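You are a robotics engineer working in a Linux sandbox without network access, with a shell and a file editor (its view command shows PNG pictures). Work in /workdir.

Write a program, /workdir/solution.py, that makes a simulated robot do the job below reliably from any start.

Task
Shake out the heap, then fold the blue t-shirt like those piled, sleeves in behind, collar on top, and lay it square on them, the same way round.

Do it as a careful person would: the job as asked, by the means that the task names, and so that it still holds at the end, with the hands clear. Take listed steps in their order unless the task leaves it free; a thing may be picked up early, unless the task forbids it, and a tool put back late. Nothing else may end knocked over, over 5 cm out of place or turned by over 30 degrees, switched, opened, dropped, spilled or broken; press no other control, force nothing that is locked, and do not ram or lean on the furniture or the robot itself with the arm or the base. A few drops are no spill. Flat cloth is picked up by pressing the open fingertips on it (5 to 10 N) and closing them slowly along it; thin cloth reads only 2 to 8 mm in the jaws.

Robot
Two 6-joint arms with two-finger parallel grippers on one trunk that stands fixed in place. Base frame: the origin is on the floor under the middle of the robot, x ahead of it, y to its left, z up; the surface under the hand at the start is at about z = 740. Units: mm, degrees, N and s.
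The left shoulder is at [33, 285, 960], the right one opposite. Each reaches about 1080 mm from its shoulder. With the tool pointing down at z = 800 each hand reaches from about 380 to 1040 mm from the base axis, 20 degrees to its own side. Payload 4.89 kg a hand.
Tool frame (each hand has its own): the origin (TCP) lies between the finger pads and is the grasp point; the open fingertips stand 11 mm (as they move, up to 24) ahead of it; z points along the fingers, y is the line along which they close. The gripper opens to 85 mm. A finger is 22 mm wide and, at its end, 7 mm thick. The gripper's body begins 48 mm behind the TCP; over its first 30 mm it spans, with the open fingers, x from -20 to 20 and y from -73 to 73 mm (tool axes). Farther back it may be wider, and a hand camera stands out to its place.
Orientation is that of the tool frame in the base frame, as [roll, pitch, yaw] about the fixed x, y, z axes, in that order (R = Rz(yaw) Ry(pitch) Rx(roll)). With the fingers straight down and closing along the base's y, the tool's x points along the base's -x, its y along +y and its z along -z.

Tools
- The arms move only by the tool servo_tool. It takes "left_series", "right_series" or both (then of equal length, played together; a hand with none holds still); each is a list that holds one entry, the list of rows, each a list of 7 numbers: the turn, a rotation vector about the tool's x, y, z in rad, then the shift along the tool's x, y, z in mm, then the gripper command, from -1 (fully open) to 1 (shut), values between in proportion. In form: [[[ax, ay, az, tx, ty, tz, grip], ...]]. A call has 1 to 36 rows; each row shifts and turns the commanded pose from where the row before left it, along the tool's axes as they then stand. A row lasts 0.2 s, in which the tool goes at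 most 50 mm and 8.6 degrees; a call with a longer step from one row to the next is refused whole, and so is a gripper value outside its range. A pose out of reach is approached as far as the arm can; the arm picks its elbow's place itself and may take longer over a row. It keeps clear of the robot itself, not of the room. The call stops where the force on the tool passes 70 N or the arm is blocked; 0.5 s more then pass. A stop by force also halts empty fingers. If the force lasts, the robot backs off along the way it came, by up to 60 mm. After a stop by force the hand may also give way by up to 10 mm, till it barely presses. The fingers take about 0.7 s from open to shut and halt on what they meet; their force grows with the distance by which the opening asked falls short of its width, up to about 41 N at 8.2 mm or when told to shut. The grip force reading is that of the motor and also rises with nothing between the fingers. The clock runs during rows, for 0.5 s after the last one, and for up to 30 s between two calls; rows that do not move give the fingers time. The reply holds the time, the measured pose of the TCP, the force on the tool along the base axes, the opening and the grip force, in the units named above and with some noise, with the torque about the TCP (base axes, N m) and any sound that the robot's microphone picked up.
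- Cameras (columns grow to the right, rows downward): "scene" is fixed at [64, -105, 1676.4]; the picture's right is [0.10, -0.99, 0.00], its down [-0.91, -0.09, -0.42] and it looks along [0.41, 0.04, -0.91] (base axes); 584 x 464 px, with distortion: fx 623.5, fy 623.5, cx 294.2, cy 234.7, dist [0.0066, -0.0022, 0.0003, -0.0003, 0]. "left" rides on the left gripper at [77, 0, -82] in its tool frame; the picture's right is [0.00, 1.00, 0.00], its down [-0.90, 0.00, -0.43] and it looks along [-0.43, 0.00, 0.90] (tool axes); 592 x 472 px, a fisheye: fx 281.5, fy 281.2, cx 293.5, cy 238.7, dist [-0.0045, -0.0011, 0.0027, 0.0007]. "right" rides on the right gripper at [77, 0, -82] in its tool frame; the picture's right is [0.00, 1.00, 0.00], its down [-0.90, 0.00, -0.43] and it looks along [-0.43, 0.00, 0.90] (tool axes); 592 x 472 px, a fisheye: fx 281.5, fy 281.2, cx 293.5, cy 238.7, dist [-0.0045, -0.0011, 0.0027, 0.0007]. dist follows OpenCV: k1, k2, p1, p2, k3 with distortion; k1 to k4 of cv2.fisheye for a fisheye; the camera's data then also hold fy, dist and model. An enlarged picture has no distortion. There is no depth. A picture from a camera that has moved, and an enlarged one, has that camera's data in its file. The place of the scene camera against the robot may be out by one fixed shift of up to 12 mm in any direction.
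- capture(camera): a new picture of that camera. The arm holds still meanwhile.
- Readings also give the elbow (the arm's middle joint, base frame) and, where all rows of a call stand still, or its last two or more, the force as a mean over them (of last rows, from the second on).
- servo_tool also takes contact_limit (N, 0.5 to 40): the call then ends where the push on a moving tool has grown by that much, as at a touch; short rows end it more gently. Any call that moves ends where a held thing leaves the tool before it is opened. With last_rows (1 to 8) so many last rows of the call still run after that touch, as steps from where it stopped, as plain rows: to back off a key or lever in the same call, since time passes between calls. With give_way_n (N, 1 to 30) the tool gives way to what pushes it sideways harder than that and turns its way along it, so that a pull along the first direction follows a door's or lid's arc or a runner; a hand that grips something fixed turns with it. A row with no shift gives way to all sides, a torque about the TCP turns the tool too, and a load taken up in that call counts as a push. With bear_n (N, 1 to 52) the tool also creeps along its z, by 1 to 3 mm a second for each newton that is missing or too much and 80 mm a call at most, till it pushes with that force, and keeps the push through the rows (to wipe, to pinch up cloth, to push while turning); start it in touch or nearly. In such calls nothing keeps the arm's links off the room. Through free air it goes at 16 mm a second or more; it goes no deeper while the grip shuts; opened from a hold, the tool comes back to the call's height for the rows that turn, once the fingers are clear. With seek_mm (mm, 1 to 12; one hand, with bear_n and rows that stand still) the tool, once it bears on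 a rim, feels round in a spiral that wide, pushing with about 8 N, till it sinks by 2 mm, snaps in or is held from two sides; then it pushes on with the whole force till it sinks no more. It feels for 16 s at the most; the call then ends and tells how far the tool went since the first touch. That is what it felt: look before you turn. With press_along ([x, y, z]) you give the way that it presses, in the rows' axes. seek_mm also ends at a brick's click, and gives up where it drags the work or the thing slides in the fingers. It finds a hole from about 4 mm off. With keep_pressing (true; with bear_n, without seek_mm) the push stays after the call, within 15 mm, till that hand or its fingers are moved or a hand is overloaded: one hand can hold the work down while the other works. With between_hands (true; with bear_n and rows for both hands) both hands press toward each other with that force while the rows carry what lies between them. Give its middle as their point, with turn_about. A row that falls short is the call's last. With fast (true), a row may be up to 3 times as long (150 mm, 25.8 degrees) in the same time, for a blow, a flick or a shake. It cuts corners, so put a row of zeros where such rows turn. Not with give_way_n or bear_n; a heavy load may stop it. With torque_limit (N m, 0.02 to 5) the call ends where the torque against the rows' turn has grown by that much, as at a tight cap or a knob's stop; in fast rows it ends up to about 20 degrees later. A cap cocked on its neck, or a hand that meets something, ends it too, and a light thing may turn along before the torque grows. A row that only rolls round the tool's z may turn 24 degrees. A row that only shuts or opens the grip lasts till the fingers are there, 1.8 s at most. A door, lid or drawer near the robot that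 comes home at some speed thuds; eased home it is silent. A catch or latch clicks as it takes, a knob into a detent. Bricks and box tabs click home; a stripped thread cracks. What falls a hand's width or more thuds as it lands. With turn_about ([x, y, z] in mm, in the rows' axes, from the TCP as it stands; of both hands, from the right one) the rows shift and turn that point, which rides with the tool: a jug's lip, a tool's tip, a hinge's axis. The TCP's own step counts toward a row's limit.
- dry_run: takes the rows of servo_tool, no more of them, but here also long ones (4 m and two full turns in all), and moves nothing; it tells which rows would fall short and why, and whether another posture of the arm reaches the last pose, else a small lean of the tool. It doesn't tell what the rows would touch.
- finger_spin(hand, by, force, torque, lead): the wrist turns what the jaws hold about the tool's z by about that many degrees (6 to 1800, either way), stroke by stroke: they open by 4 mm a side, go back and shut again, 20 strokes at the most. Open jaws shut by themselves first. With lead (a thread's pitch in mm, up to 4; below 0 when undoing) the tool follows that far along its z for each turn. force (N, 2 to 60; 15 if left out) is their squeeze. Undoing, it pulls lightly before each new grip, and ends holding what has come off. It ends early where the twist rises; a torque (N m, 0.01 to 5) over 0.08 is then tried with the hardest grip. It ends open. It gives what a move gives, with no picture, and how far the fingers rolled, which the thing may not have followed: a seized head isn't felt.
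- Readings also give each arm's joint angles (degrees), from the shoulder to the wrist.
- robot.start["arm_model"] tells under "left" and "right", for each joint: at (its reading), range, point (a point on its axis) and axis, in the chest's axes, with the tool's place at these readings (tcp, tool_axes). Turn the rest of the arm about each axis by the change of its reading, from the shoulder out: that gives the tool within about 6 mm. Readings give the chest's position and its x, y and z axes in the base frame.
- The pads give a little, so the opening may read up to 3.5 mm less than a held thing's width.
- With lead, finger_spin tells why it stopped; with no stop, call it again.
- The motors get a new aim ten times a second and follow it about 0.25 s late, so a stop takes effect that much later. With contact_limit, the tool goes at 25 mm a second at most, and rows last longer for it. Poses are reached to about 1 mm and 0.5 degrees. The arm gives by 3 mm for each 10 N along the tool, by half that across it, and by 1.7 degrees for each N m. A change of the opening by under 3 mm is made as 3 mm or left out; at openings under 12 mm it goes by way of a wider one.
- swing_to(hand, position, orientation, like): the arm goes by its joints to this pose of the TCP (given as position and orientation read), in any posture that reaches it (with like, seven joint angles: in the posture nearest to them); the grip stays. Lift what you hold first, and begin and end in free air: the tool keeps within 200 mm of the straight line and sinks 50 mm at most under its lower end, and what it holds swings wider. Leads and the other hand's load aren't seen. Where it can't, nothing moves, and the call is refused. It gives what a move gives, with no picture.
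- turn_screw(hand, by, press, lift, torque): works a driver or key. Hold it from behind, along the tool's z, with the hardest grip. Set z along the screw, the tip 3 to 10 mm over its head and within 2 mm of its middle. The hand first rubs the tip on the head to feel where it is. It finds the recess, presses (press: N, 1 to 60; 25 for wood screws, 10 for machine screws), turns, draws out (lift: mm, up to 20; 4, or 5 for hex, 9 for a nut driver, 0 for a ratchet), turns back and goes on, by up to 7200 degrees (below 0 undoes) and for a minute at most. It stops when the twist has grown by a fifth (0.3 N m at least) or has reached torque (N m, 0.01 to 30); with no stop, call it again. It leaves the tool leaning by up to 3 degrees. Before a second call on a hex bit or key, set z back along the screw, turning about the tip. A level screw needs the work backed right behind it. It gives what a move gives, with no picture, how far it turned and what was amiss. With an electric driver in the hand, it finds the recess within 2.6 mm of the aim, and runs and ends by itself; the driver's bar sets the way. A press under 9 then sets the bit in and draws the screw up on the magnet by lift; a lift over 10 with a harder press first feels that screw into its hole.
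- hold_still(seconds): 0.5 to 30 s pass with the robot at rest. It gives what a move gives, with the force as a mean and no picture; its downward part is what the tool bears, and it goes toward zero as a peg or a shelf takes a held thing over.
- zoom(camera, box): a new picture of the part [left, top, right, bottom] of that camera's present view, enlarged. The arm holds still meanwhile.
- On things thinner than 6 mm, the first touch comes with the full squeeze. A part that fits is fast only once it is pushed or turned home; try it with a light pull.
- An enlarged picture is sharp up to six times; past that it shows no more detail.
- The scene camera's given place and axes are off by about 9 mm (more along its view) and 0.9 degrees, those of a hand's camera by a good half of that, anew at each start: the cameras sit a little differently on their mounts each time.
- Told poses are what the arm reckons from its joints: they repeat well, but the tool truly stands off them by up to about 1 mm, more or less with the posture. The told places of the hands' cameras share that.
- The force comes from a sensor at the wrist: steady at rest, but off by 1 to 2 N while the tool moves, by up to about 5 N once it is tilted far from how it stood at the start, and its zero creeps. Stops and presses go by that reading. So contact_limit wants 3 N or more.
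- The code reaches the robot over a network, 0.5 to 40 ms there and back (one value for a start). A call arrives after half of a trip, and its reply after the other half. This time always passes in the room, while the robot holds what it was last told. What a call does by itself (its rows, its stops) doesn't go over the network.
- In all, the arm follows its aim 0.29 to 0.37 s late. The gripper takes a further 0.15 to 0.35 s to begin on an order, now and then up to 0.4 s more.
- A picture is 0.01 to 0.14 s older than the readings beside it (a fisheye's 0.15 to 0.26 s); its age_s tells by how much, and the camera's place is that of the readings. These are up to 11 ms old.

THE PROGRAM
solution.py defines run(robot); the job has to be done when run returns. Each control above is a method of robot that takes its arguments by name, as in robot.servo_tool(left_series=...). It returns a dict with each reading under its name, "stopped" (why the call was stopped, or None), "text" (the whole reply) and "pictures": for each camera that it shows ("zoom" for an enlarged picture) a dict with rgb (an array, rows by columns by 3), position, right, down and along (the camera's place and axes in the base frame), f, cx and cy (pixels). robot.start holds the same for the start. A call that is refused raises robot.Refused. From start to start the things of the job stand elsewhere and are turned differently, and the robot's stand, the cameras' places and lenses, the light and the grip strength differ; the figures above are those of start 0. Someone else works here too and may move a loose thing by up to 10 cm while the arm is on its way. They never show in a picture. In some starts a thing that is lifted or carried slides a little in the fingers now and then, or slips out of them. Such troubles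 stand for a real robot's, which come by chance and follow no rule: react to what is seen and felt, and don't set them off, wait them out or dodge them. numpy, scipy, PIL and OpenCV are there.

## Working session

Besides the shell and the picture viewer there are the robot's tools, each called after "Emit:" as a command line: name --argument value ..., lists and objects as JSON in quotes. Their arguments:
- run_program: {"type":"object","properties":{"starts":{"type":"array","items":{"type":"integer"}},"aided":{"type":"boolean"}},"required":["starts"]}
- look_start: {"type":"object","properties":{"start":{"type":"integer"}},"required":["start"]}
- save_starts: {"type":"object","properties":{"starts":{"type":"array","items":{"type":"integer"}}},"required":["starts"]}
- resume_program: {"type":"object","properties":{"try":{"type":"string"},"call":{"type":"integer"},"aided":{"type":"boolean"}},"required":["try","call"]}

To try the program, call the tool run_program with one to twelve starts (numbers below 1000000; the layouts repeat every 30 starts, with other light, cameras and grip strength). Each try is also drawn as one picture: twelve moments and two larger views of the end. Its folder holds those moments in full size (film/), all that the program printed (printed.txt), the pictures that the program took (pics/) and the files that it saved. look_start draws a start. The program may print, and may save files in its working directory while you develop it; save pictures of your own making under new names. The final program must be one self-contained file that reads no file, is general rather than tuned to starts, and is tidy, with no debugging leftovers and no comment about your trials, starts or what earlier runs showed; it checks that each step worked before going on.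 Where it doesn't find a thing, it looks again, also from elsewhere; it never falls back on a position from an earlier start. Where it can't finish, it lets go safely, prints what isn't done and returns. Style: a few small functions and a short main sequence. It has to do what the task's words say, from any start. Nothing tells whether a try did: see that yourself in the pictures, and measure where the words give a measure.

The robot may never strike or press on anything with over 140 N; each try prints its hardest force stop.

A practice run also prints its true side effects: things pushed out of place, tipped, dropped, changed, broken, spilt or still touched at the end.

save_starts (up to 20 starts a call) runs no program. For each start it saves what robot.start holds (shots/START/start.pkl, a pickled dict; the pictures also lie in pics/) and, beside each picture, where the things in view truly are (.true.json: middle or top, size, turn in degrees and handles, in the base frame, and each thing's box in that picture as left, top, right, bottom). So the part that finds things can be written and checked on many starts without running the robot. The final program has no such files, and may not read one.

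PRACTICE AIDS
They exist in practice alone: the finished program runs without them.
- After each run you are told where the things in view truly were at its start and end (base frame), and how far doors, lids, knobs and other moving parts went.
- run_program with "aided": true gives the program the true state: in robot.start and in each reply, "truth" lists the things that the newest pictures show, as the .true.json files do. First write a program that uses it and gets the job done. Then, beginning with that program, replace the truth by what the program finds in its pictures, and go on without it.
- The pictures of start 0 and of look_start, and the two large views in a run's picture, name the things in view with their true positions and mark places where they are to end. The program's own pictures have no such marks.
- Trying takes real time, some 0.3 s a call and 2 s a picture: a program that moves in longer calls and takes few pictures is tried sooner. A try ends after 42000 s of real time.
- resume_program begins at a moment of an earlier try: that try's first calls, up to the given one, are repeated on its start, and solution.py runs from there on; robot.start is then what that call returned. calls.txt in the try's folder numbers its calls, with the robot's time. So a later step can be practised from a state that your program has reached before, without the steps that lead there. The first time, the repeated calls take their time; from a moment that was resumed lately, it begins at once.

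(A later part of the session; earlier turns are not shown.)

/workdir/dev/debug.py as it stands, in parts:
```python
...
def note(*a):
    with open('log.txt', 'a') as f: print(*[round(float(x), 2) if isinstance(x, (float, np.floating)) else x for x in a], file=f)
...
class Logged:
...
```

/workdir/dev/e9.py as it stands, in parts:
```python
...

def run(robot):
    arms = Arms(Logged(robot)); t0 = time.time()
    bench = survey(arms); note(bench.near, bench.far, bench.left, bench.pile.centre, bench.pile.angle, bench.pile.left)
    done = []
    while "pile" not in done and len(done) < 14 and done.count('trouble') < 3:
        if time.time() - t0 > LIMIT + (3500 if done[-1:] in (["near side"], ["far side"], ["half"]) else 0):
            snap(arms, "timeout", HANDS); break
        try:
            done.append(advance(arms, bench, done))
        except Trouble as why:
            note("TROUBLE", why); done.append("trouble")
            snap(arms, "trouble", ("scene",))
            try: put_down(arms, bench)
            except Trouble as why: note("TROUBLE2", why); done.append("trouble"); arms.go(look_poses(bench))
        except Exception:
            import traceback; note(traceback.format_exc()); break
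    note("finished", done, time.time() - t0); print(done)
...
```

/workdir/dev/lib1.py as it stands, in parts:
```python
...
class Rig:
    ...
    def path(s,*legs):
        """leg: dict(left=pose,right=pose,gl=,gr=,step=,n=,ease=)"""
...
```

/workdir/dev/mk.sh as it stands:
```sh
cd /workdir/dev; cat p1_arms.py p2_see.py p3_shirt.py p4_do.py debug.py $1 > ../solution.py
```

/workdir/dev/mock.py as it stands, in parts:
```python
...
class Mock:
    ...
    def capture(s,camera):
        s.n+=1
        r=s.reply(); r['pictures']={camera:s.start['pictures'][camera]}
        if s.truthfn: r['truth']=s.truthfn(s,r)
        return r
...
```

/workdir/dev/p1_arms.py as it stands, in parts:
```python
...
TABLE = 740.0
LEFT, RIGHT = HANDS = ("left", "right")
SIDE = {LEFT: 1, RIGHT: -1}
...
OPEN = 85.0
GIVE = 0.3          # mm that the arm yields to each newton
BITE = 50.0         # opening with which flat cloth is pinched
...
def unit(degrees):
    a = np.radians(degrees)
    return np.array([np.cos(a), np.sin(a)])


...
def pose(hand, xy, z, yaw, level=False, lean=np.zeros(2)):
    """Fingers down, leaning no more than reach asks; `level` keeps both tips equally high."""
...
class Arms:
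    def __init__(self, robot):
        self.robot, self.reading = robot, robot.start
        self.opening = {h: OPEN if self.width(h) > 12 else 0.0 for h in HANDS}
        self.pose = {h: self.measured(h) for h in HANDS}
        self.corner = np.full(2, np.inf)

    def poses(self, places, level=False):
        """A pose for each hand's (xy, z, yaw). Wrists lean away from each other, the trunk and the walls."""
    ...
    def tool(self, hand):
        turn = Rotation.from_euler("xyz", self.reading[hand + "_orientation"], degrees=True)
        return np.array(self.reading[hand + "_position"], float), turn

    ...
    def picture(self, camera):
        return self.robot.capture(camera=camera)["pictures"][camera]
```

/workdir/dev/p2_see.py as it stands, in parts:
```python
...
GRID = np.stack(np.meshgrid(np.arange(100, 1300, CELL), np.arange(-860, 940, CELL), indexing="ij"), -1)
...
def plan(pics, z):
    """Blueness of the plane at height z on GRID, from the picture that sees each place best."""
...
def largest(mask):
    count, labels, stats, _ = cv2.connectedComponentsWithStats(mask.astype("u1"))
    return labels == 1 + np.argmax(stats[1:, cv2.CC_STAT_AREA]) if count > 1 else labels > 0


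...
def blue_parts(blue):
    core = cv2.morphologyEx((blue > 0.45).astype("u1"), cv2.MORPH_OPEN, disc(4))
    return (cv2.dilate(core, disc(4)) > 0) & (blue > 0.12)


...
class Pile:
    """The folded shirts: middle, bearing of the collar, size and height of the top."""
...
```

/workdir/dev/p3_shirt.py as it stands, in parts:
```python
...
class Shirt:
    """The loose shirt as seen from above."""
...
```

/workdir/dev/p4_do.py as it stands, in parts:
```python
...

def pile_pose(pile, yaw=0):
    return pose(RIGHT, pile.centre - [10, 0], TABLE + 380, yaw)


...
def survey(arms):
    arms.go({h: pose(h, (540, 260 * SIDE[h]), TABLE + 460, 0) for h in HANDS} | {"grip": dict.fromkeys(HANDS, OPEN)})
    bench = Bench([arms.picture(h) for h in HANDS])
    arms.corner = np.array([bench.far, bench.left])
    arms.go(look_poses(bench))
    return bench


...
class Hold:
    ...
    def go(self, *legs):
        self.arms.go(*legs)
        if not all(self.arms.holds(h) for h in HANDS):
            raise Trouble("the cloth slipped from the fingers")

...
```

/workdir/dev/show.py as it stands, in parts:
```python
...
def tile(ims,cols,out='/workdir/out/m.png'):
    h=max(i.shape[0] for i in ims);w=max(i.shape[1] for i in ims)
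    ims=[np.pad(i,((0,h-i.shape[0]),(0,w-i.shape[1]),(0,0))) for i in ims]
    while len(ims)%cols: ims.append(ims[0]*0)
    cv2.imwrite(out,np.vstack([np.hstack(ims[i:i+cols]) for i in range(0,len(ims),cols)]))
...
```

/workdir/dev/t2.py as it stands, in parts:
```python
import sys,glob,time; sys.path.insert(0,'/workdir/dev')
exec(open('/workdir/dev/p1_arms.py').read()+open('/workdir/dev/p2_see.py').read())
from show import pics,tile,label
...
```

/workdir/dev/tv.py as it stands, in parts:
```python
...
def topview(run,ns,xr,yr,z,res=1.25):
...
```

```bash
cd /workdir; cat dev/tv.py dev/fv.py; python - <<'E'
import sys; sys.path.insert(0,'/workdir/dev')
from show import *
from tv import topview
ims=[topview('018_start49',[99],(280,680),(100,600),745,0.62),topview('018_start49',[109],(280,680),(-80,420),747,0.62),topview('018_start49',[110],(280,680),(-80,420),747,0.62),topview('018_start49',[105],(280,680),(-80,420),745,0.62)]
tile(ims,2)
E
```

```text
# top view from hand pictures with a 50 mm grid:  tv.py run cols x0,x1,y0,y1,z n1+n2 ...
import sys; sys.path.insert(0,'/workdir/dev')
from show import *
def topview(run,ns,xr,yr,z,res=1.25):
    acc=0;W=0
    for n in ns:
        d=pickle.load(open(glob.glob(f'/workdir/runs/{run}/c{int(n):03d}_*.pkl')[0],'rb'))
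        im,ok=ortho(d['pic'],z,xr,yr,res)
        X=xr[1]-np.arange(im.shape[0])*res; Y=yr[1]-np.arange(im.shape[1])*res; p=d['pic']['position']
        w=ok*(((X[:,None]-p[0])**2+(Y[None]-p[1])**2+(p[2]-z)**2)/500**2)**-12*np.where(im.max(2)<45,1e-6,1)+1e-30
        acc=acc+im[:,:,::-1]*w[...,None];W=W+w
        if d.get('truth'): T=d
    im=np.ascontiguousarray((acc/W[...,None]).astype('u1'))
    fn=lambda p:((yr[1]-p[1])/res,(xr[1]-p[0])/res)
    for x in range(-(-xr[0]//100)*100,xr[1],100):
        cv2.putText(im,str(x),(0,int((xr[1]-x)/res)),0,.35,(255,255,255),1)
        for y in range(-(-yr[0]//100)*100,yr[1],100):
            u,v=fn((x,y)); cv2.drawMarker(im,(int(u),int(v)),(255,255,255),0,5); cv2.putText(im,str(y),(int(u)-10,im.shape[0]-3),0,.35,(255,255,255),1)
    return label(marks(im,T,fn) if 'T' in dir() else im,ns[-1])
if __name__=='__main__':
    b=list(map(int,sys.argv[3].split(',')))
    tile([topview(sys.argv[1],a.split('+'),b[:2],b[2:4],b[4]) for a in sys.argv[4:]],int(sys.argv[2]))
# final view: packet in the pile's true frame.  fv.py run:n ...
import sys; sys.path.insert(0,'/workdir/dev')
from show import *
from lay import LAY
L={v[0]:v for v in LAY.values()}
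def final(run,n,z=795,res=1.,pile=None):
    d=pickle.load(open(glob.glob(f'/workdir/runs/{run}/c{int(n):03d}_*.pkl')[0],'rb'))
    _,_,px,py,ang=L[int(run.split('start')[1])%30]
    if pile: px,py,ang=pile
    a=np.radians(ang); up=np.array([np.cos(a),np.sin(a)]); lf=np.array([-up[1],up[0]])
    U,V=np.meshgrid(np.arange(230,-230,-res),np.arange(200,-200,-res),indexing='ij')
    P=np.dstack([px+U*up[0]+V*lf[0],py+U*up[1]+V*lf[1],0*U+z])
    u,v,_=project(d['pic'],P)
    im=cv2.remap(d['pic']['rgb'][:,:,::-1].copy(),u.astype('f4'),v.astype('f4'),cv2.INTER_CUBIC)
    f=lambda a,b:(int((200-b)/res),int((230-a)/res))
    cv2.rectangle(im,f(186,143),f(-186,-143),(0,255,255),1)
    fn=lambda p:f((p[:2]-[px,py])@up,(p[:2]-[px,py])@lf)
    return label(marks(im,d,fn),run+':'+str(n))
if __name__=='__main__':
    tile([final(*a.split(':')[:2],*map(float,a.split(':')[2:])) for a in sys.argv[1:]],min(4,len(sys.argv)-1))
```

View /workdir/out/m.png

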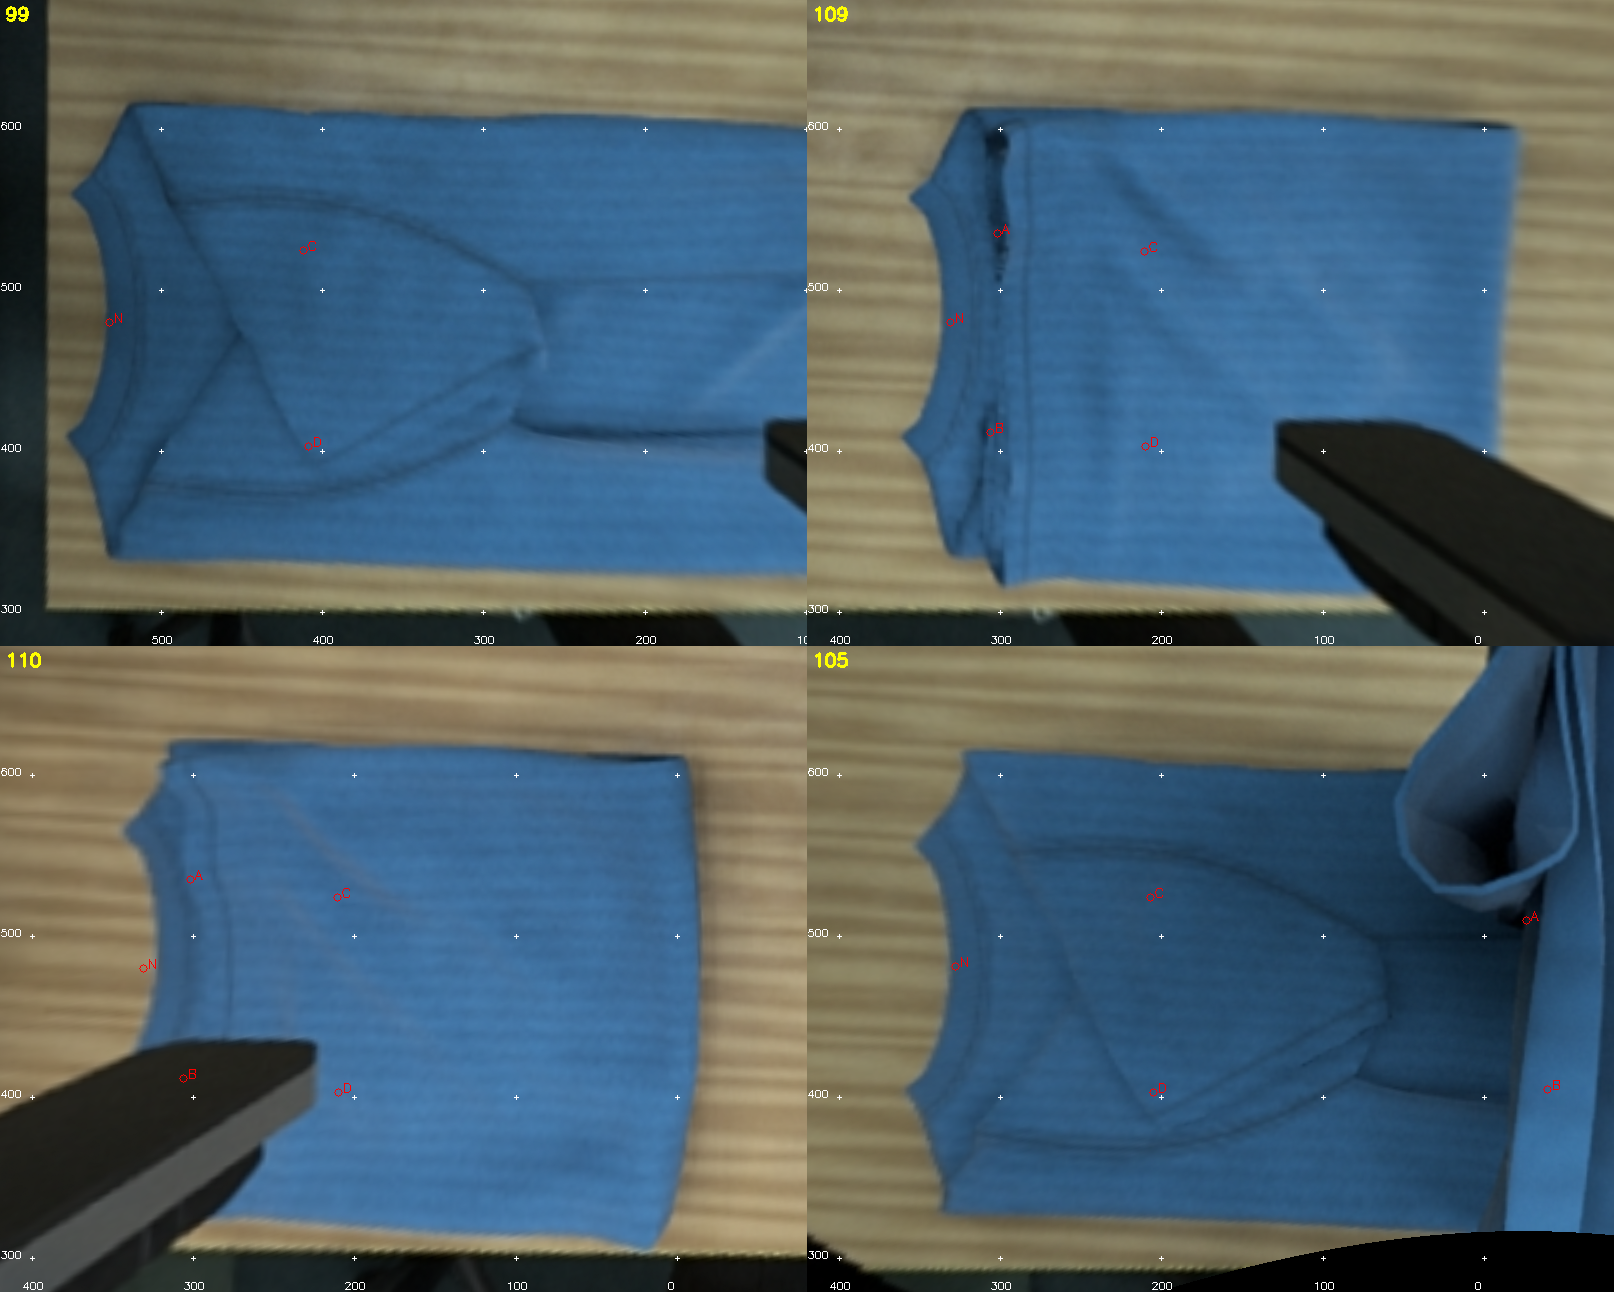

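```bash
cd /workdir; cp dev/p3_shirt.py dev/old_p3e.py; cp dev/p4_do.py dev/old_p4e.py; python - <<'E'
p='dev/p1_arms.py'; s=open(p).read()
s=s.replace("""        self.corner = np.full(2, np.inf)
""","""        self.corner = np.full(2, np.inf)
        self.mount = {h: np.zeros(3) for h in HANDS}
""")
s=s.replace("""        return self.robot.capture(camera=camera)["pictures"][camera]
""","""        pic = self.robot.capture(camera=camera)["pictures"][camera]
        if camera == "scene": return pic  #DBG
        return dict(pic, position=pic["position"] + self.tool(camera)[1].apply(self.mount[camera]))
""")
s=s.replace("""GIVE = 0.3 ""","""CAMERA = 77.0       # camera beside the TCP
GIVE = 0.3 """)
open(p,'w').write(s)
p='dev/p4_do.py'; s=open(p).read()
s=s.replace('''def pile_pose(pile, yaw=0):
    return pose(RIGHT, pile.centre - [10, 0], TABLE + 380, yaw)
''','''def above(hand, xy, yaw):
    """The pose that puts this hand's camera over xy."""
    return {hand: pose(hand, xy + CAMERA * unit(yaw), TABLE + 360, yaw)}


def calibrate(arms, hand, xy):
    """Find how the camera sits on its mount: its error changes sign when the hand makes half a turn."""
    middles = []
    for yaw in (90 * SIDE[hand], -90 * SIDE[hand]):
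        arms.go(above(hand, xy, yaw))
        mask = largest(blue_parts(plan([arms.picture(hand)], TABLE + 30)) & (np.linalg.norm(GRID - xy, axis=2) < 250))
        middles.append(GRID[mask].mean(0) if mask.any() else np.full(2, np.nan))
    error = (middles[0] - middles[1]) / 2
    note("mount", hand, error)  #DBG
    if np.linalg.norm(error) < 15:
        arms.mount[hand] += arms.tool(hand)[1].inv().apply([*error, 0])
''')
open(p,'w').write(s)
open('dev/e10.py','w').write('''

def run(robot):
    arms = Arms(Logged(robot)); note('wall', time.strftime('%H:%M:%S'))
    bench = survey(arms); note(bench.near, bench.far, bench.left, bench.pile.centre, bench.pile.angle, bench.pile.left)
    shirt = Shirt([arms.picture(h) for h in HANDS], bench, TABLE + 55)
    def tell(tag):
        for yaw in (90, 0, -90):
            arms.go(above(RIGHT, bench.pile.centre, yaw)); p = Pile([arms.picture(RIGHT)]); note(tag, yaw, p.centre, p.angle, p.length, p.width, p.share)
    tell('before')
    calibrate(arms, RIGHT, bench.pile.centre)
    tell('after')
    calibrate(arms, LEFT, shirt.points.mean(0))
    calibrate(arms, LEFT, shirt.points.mean(0))
    note('wall', time.strftime('%H:%M:%S'))
''')
E
sh dev/mk.sh e10.py; python -c "import solution"
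```

```text
(no output)
```

Emit:
run_program --starts '[49,56,34]' --aided true

```text
start 49: the program ran to its end; ended at 30 s after 30 calls; force stops 0; side effects: none; picture: runs/019_start49/film.png
truly, at the start (base frame, mm): blue works t-shirt middle [534.0, -61.0, 786.0], its own corners (two of the hem, then the upper outer ends) [[632.0, -102.0, 742.0], [601.0, -85.0, 741.0], [630.0, -20.0, 770.0], [629.0, -34.0, 744.0]], the middle of its top edge [475.0, -40.0, 819.0], 12% lying open; folded blue t-shirt middle [655.0, -354.0, 777.0], turned -99.0 degrees; folded blue t-shirt middle [671.0, -354.0, 757.0], turned -102.0 degrees; shirt board middle [652.0, -350.0, 744.0], turned -100.0 degrees
truly, at the end (base frame, mm): blue works t-shirt middle [534.0, -61.0, 786.0], its own corners (two of the hem, then the upper outer ends) [[632.0, -102.0, 742.0], [601.0, -85.0, 741.0], [630.0, -20.0, 770.0], [629.0, -34.0, 744.0]], the middle of its top edge [475.0, -40.0, 819.0], 12% lying open; folded blue t-shirt middle [655.0, -354.0, 777.0], turned -99.0 degrees; folded blue t-shirt middle [671.0, -354.0, 757.0], turned -102.0 degrees; shirt board middle [652.0, -350.0, 744.0], turned -100.0 degrees

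start 56: the program ran to its end; ended at 32 s after 30 calls; force stops 0; side effects: none; picture: runs/019_start56/film.png
truly, at the start (base frame, mm): blue works t-shirt middle [356.0, -78.0, 786.0], its own corners (two of the hem, then the upper outer ends) [[429.0, -156.0, 742.0], [407.0, -127.0, 741.0], [461.0, -80.0, 770.0], [454.0, -93.0, 744.0]], the middle of its top edge [311.0, -35.0, 819.0], 12% lying open; folded blue t-shirt middle [430.0, -522.0, 777.0], turned -93.0 degrees; folded blue t-shirt middle [447.0, -523.0, 757.0], turned -96.0 degrees; shirt board middle [426.0, -518.0, 744.0], turned -94.0 degrees
truly, at the end (base frame, mm): blue works t-shirt middle [356.0, -78.0, 786.0], its own corners (two of the hem, then the upper outer ends) [[429.0, -156.0, 742.0], [407.0, -127.0, 741.0], [461.0, -80.0, 770.0], [454.0, -93.0, 744.0]], the middle of its top edge [311.0, -35.0, 819.0], 12% lying open; folded blue t-shirt middle [430.0, -522.0, 777.0], turned -93.0 degrees; folded blue t-shirt middle [447.0, -523.0, 757.0], turned -96.0 degrees; shirt board middle [426.0, -518.0, 744.0], turned -94.0 degrees

start 34: the program ran to its end; ended at 32 s after 30 calls; force stops 0; side effects: none; picture: runs/019_start34/film.png
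truly, at the start (base frame, mm): blue works t-shirt middle [722.0, 132.0, 786.0], its own corners (two of the hem, then the upper outer ends) [[810.0, 72.0, 742.0], [783.0, 95.0, 741.0], [825.0, 152.0, 770.0], [822.0, 139.0, 744.0]], the middle of its top edge [669.0, 165.0, 819.0], 12% lying open; folded blue t-shirt middle [753.0, -200.0, 777.0], turned -81.0 degrees; folded blue t-shirt middle [766.0, -184.0, 757.0], turned -83.0 degrees; shirt board middle [748.0, -197.0, 744.0], turned -82.0 degrees
truly, at the end (base frame, mm): blue works t-shirt middle [722.0, 132.0, 786.0], its own corners (two of the hem, then the upper outer ends) [[810.0, 72.0, 742.0], [783.0, 95.0, 741.0], [825.0, 152.0, 770.0], [822.0, 139.0, 744.0]], the middle of its top edge [669.0, 165.0, 819.0], 12% lying open; folded blue t-shirt middle [753.0, -200.0, 777.0], turned -81.0 degrees; folded blue t-shirt middle [766.0, -184.0, 757.0], turned -83.0 degrees; shirt board middle [748.0, -197.0, 744.0], turned -82.0 degrees
```

Emit:
run_program --starts '[42,31,33]' --aided true

```text
start 42: the program ran to its end; ended at 30 s after 30 calls; force stops 0; side effects: none; picture: runs/020_start42/film.png
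truly, at the start (base frame, mm): blue works t-shirt middle [628.0, 112.0, 786.0], its own corners (two of the hem, then the upper outer ends) [[734.0, 109.0, 742.0], [698.0, 114.0, 741.0], [703.0, 185.0, 770.0], [707.0, 171.0, 744.0]], the middle of its top edge [565.0, 110.0, 819.0], 13% lying open; folded blue t-shirt middle [719.0, -312.0, 777.0], turned -96.0 degrees; folded blue t-shirt middle [735.0, -315.0, 757.0], turned -98.0 degrees; shirt board middle [715.0, -307.0, 744.0], turned -97.0 degrees
truly, at the end (base frame, mm): blue works t-shirt middle [628.0, 112.0, 786.0], its own corners (two of the hem, then the upper outer ends) [[734.0, 109.0, 742.0], [698.0, 114.0, 741.0], [703.0, 185.0, 770.0], [707.0, 171.0, 744.0]], the middle of its top edge [565.0, 110.0, 819.0], 13% lying open; folded blue t-shirt middle [719.0, -312.0, 777.0], turned -96.0 degrees; folded blue t-shirt middle [735.0, -315.0, 757.0], turned -98.0 degrees; shirt board middle [715.0, -307.0, 744.0], turned -97.0 degrees

start 31: the program ran to its end; ended at 32 s after 30 calls; force stops 0; side effects: none; picture: runs/020_start31/film.png
truly, at the start (base frame, mm): blue works t-shirt middle [716.0, 63.0, 786.0], its own corners (two of the hem, then the upper outer ends) [[823.0, 53.0, 742.0], [787.0, 60.0, 741.0], [797.0, 131.0, 770.0], [800.0, 117.0, 744.0]], the middle of its top edge [654.0, 66.0, 819.0], 12% lying open; folded blue t-shirt middle [793.0, -360.0, 777.0], turned -73.0 degrees
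truly, at the end (base frame, mm): blue works t-shirt middle [716.0, 63.0, 786.0], its own corners (two of the hem, then the upper outer ends) [[823.0, 53.0, 742.0], [787.0, 60.0, 741.0], [797.0, 131.0, 770.0], [800.0, 117.0, 744.0]], the middle of its top edge [654.0, 66.0, 819.0], 12% lying open; folded blue t-shirt middle [793.0, -360.0, 777.0], turned -73.0 degrees; folded blue t-shirt middle [804.0, -352.0, 757.0], turned -75.0 degrees; shirt board middle [787.0, -358.0, 744.0], turned -74.0 degrees

start 33: the program ran to its end; ended at 28 s after 30 calls; force stops 0; side effects: none; picture: runs/020_start33/film.png
truly, at the start (base frame, mm): blue works t-shirt middle [466.0, 52.0, 786.0], its own corners (two of the hem, then the upper outer ends) [[569.0, 27.0, 742.0], [535.0, 39.0, 741.0], [555.0, 107.0, 770.0], [556.0, 93.0, 744.0]], the middle of its top edge [404.0, 64.0, 819.0], 13% lying open; folded blue t-shirt middle [622.0, -337.0, 777.0], turned -103.0 degrees; folded blue t-shirt middle [637.0, -332.0, 757.0], turned -106.0 degrees; shirt board middle [618.0, -332.0, 744.0], turned -105.0 degrees
truly, at the end (base frame, mm): blue works t-shirt middle [466.0, 52.0, 786.0], its own corners (two of the hem, then the upper outer ends) [[569.0, 27.0, 742.0], [535.0, 39.0, 741.0], [555.0, 107.0, 770.0], [556.0, 93.0, 744.0]], the middle of its top edge [404.0, 64.0, 819.0], 13% lying open; folded blue t-shirt middle [622.0, -337.0, 777.0], turned -103.0 degrees; folded blue t-shirt middle [637.0, -332.0, 757.0], turned -106.0 degrees; shirt board middle [618.0, -332.0, 744.0], turned -105.0 degrees
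```

```bash
cd /workdir; for d in runs/019* runs/020*; do echo "## $d"; grep -v '^#' $d/log.txt; grep -h 'short by\|blocked' $d/texts.txt; done
```

```text
## runs/019_start34
wall 08:26:19
488.0 1192.0 738.0 [ 742.9 -211.8] 8.83 -48.19
before 90 [ 753.1 -199.1] 9.07 351.52 276.88 0.99
before 0 [ 751.1 -205.6] 9.07 351.69 276.87 0.91
before -90 [ 744.5 -204.4] 7.68 351.88 276.59 0.99
mount right [-4.2 -2.2]
after 90 [ 748.7 -201.8] 8.85 351.17 276.59 0.99
after 0 [ 750.4 -200.2] 7.25 352.33 277.28 0.94
after -90 [ 749.4 -202.5] 7.77 351.95 276.61 1.0
mount left [ 6.9 -1.8]
mount left [ 1.  -1.3]
wall 08:28:10
## runs/019_start49
wall 08:26:18
284.0 990.0 572.0 [ 642.3 -353.7] -9.97 -184.93
before 90 [ 653.2 -357.9] -9.71 353.32 279.39 0.99
before 0 [ 646.1 -356.2] -10.12 354.39 279.45 0.93
before -90 [ 648.9 -349. ] -9.8 355.02 279.24 1.0
mount right [-3.2  4.1]
after 90 [ 650.7 -353.5] -9.74 354.09 279.36 1.0
after 0 [ 652.4 -352.4] -10.77 354.61 279.75 0.92
after -90 [ 652.4 -356.6] -10.89 354.93 278.94 1.0
mount left [-3.1 -5.2]
mount left [-0.4  3. ]
wall 08:28:08
## runs/019_start56
wall 08:26:18
194.0 896.0 460.0 [ 425.9 -516.8] -4.2 -359.3
before 90 [ 428.5 -520.4] -3.61 353.58 278.63 1.0
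before 0 [ 425.9 -519.8] -3.74 352.02 277.77 0.88
before -90 [ 427.  -519.5] -3.44 354.0 278.29 1.0
mount right [-0.5  0.9]
after 90 [ 428.  -519.7] -3.55 353.72 278.13 1.0
after 0 [ 427.1 -519.9] -3.94 352.65 277.93 1.0
after -90 [ 426.6 -520.9] -4.37 353.3 278.52 1.0
mount left [ 2.5 -4.9]
mount left [1.7 1.4]
wall 08:28:13
## runs/020_start31
wall 08:29:14
442.0 1152.0 624.0 [ 782.5 -363.7] 15.96 -176.77
before 90 [ 790.  -364.8] 16.8 358.05 282.67 1.0
before 0 [ 786.4 -360.8] 16.38 355.9 282.04 0.81
before -90 [ 788.8 -356.7] 16.72 358.35 282.07 1.0
mount right [-0.3  3.1]
after 90 [ 789.5 -361.7] 16.75 358.56 283.09 1.0
after 0 [ 789.7 -361.6] 16.48 357.31 283.02 0.81
after -90 [ 787.6 -360.3] 16.48 358.19 282.41 1.0
mount left [-4.9  1.6]
mount left [0.3 1.1]
wall 08:30:55
## runs/020_start33
wall 08:29:04
242.0 948.0 568.0 [ 612.5 -330. ] -13.82 -154.99
before 90 [ 613.8 -339. ] -13.69 346.93 273.07 0.98
before 0 [ 616.3 -331.1] -14.96 347.88 272.58 0.91
before -90 [ 622.  -335.1] -14.37 346.2 272.63 0.98
mount right [4.3 0.4]
after 90 [ 618.  -337.2] -13.66 346.9 272.59 0.98
after 0 [ 616.9 -336.1] -14.78 346.51 272.58 0.91
after -90 [ 618.1 -335.8] -14.28 346.11 272.42 0.98
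mount left [-0.6  2.3]
mount left [0.7 0.2]
wall 08:30:46
## runs/020_start42
wall 08:29:06
380.0 1088.0 668.0 [ 703.8 -313.6] -6.12 -155.32
before 90 [ 714.8 -318.7] -5.94 357.82 282.0 1.0
before 0 [ 710.1 -310. ] -6.26 357.73 282.01 0.94
before -90 [ 716.8 -305.1] -5.99 357.51 281.8 1.0
mount right [0.7 6.9]
after 90 [ 715.1 -311.2] -5.91 357.02 281.72 1.0
after 0 [ 715.6 -311.9] -6.69 357.9 282.2 1.0
after -90 [ 714.6 -312.8] -6.0 356.33 282.21 1.0
mount left [-2.8 -6.3]
mount left [-0.8  0.6]
wall 08:30:50
```

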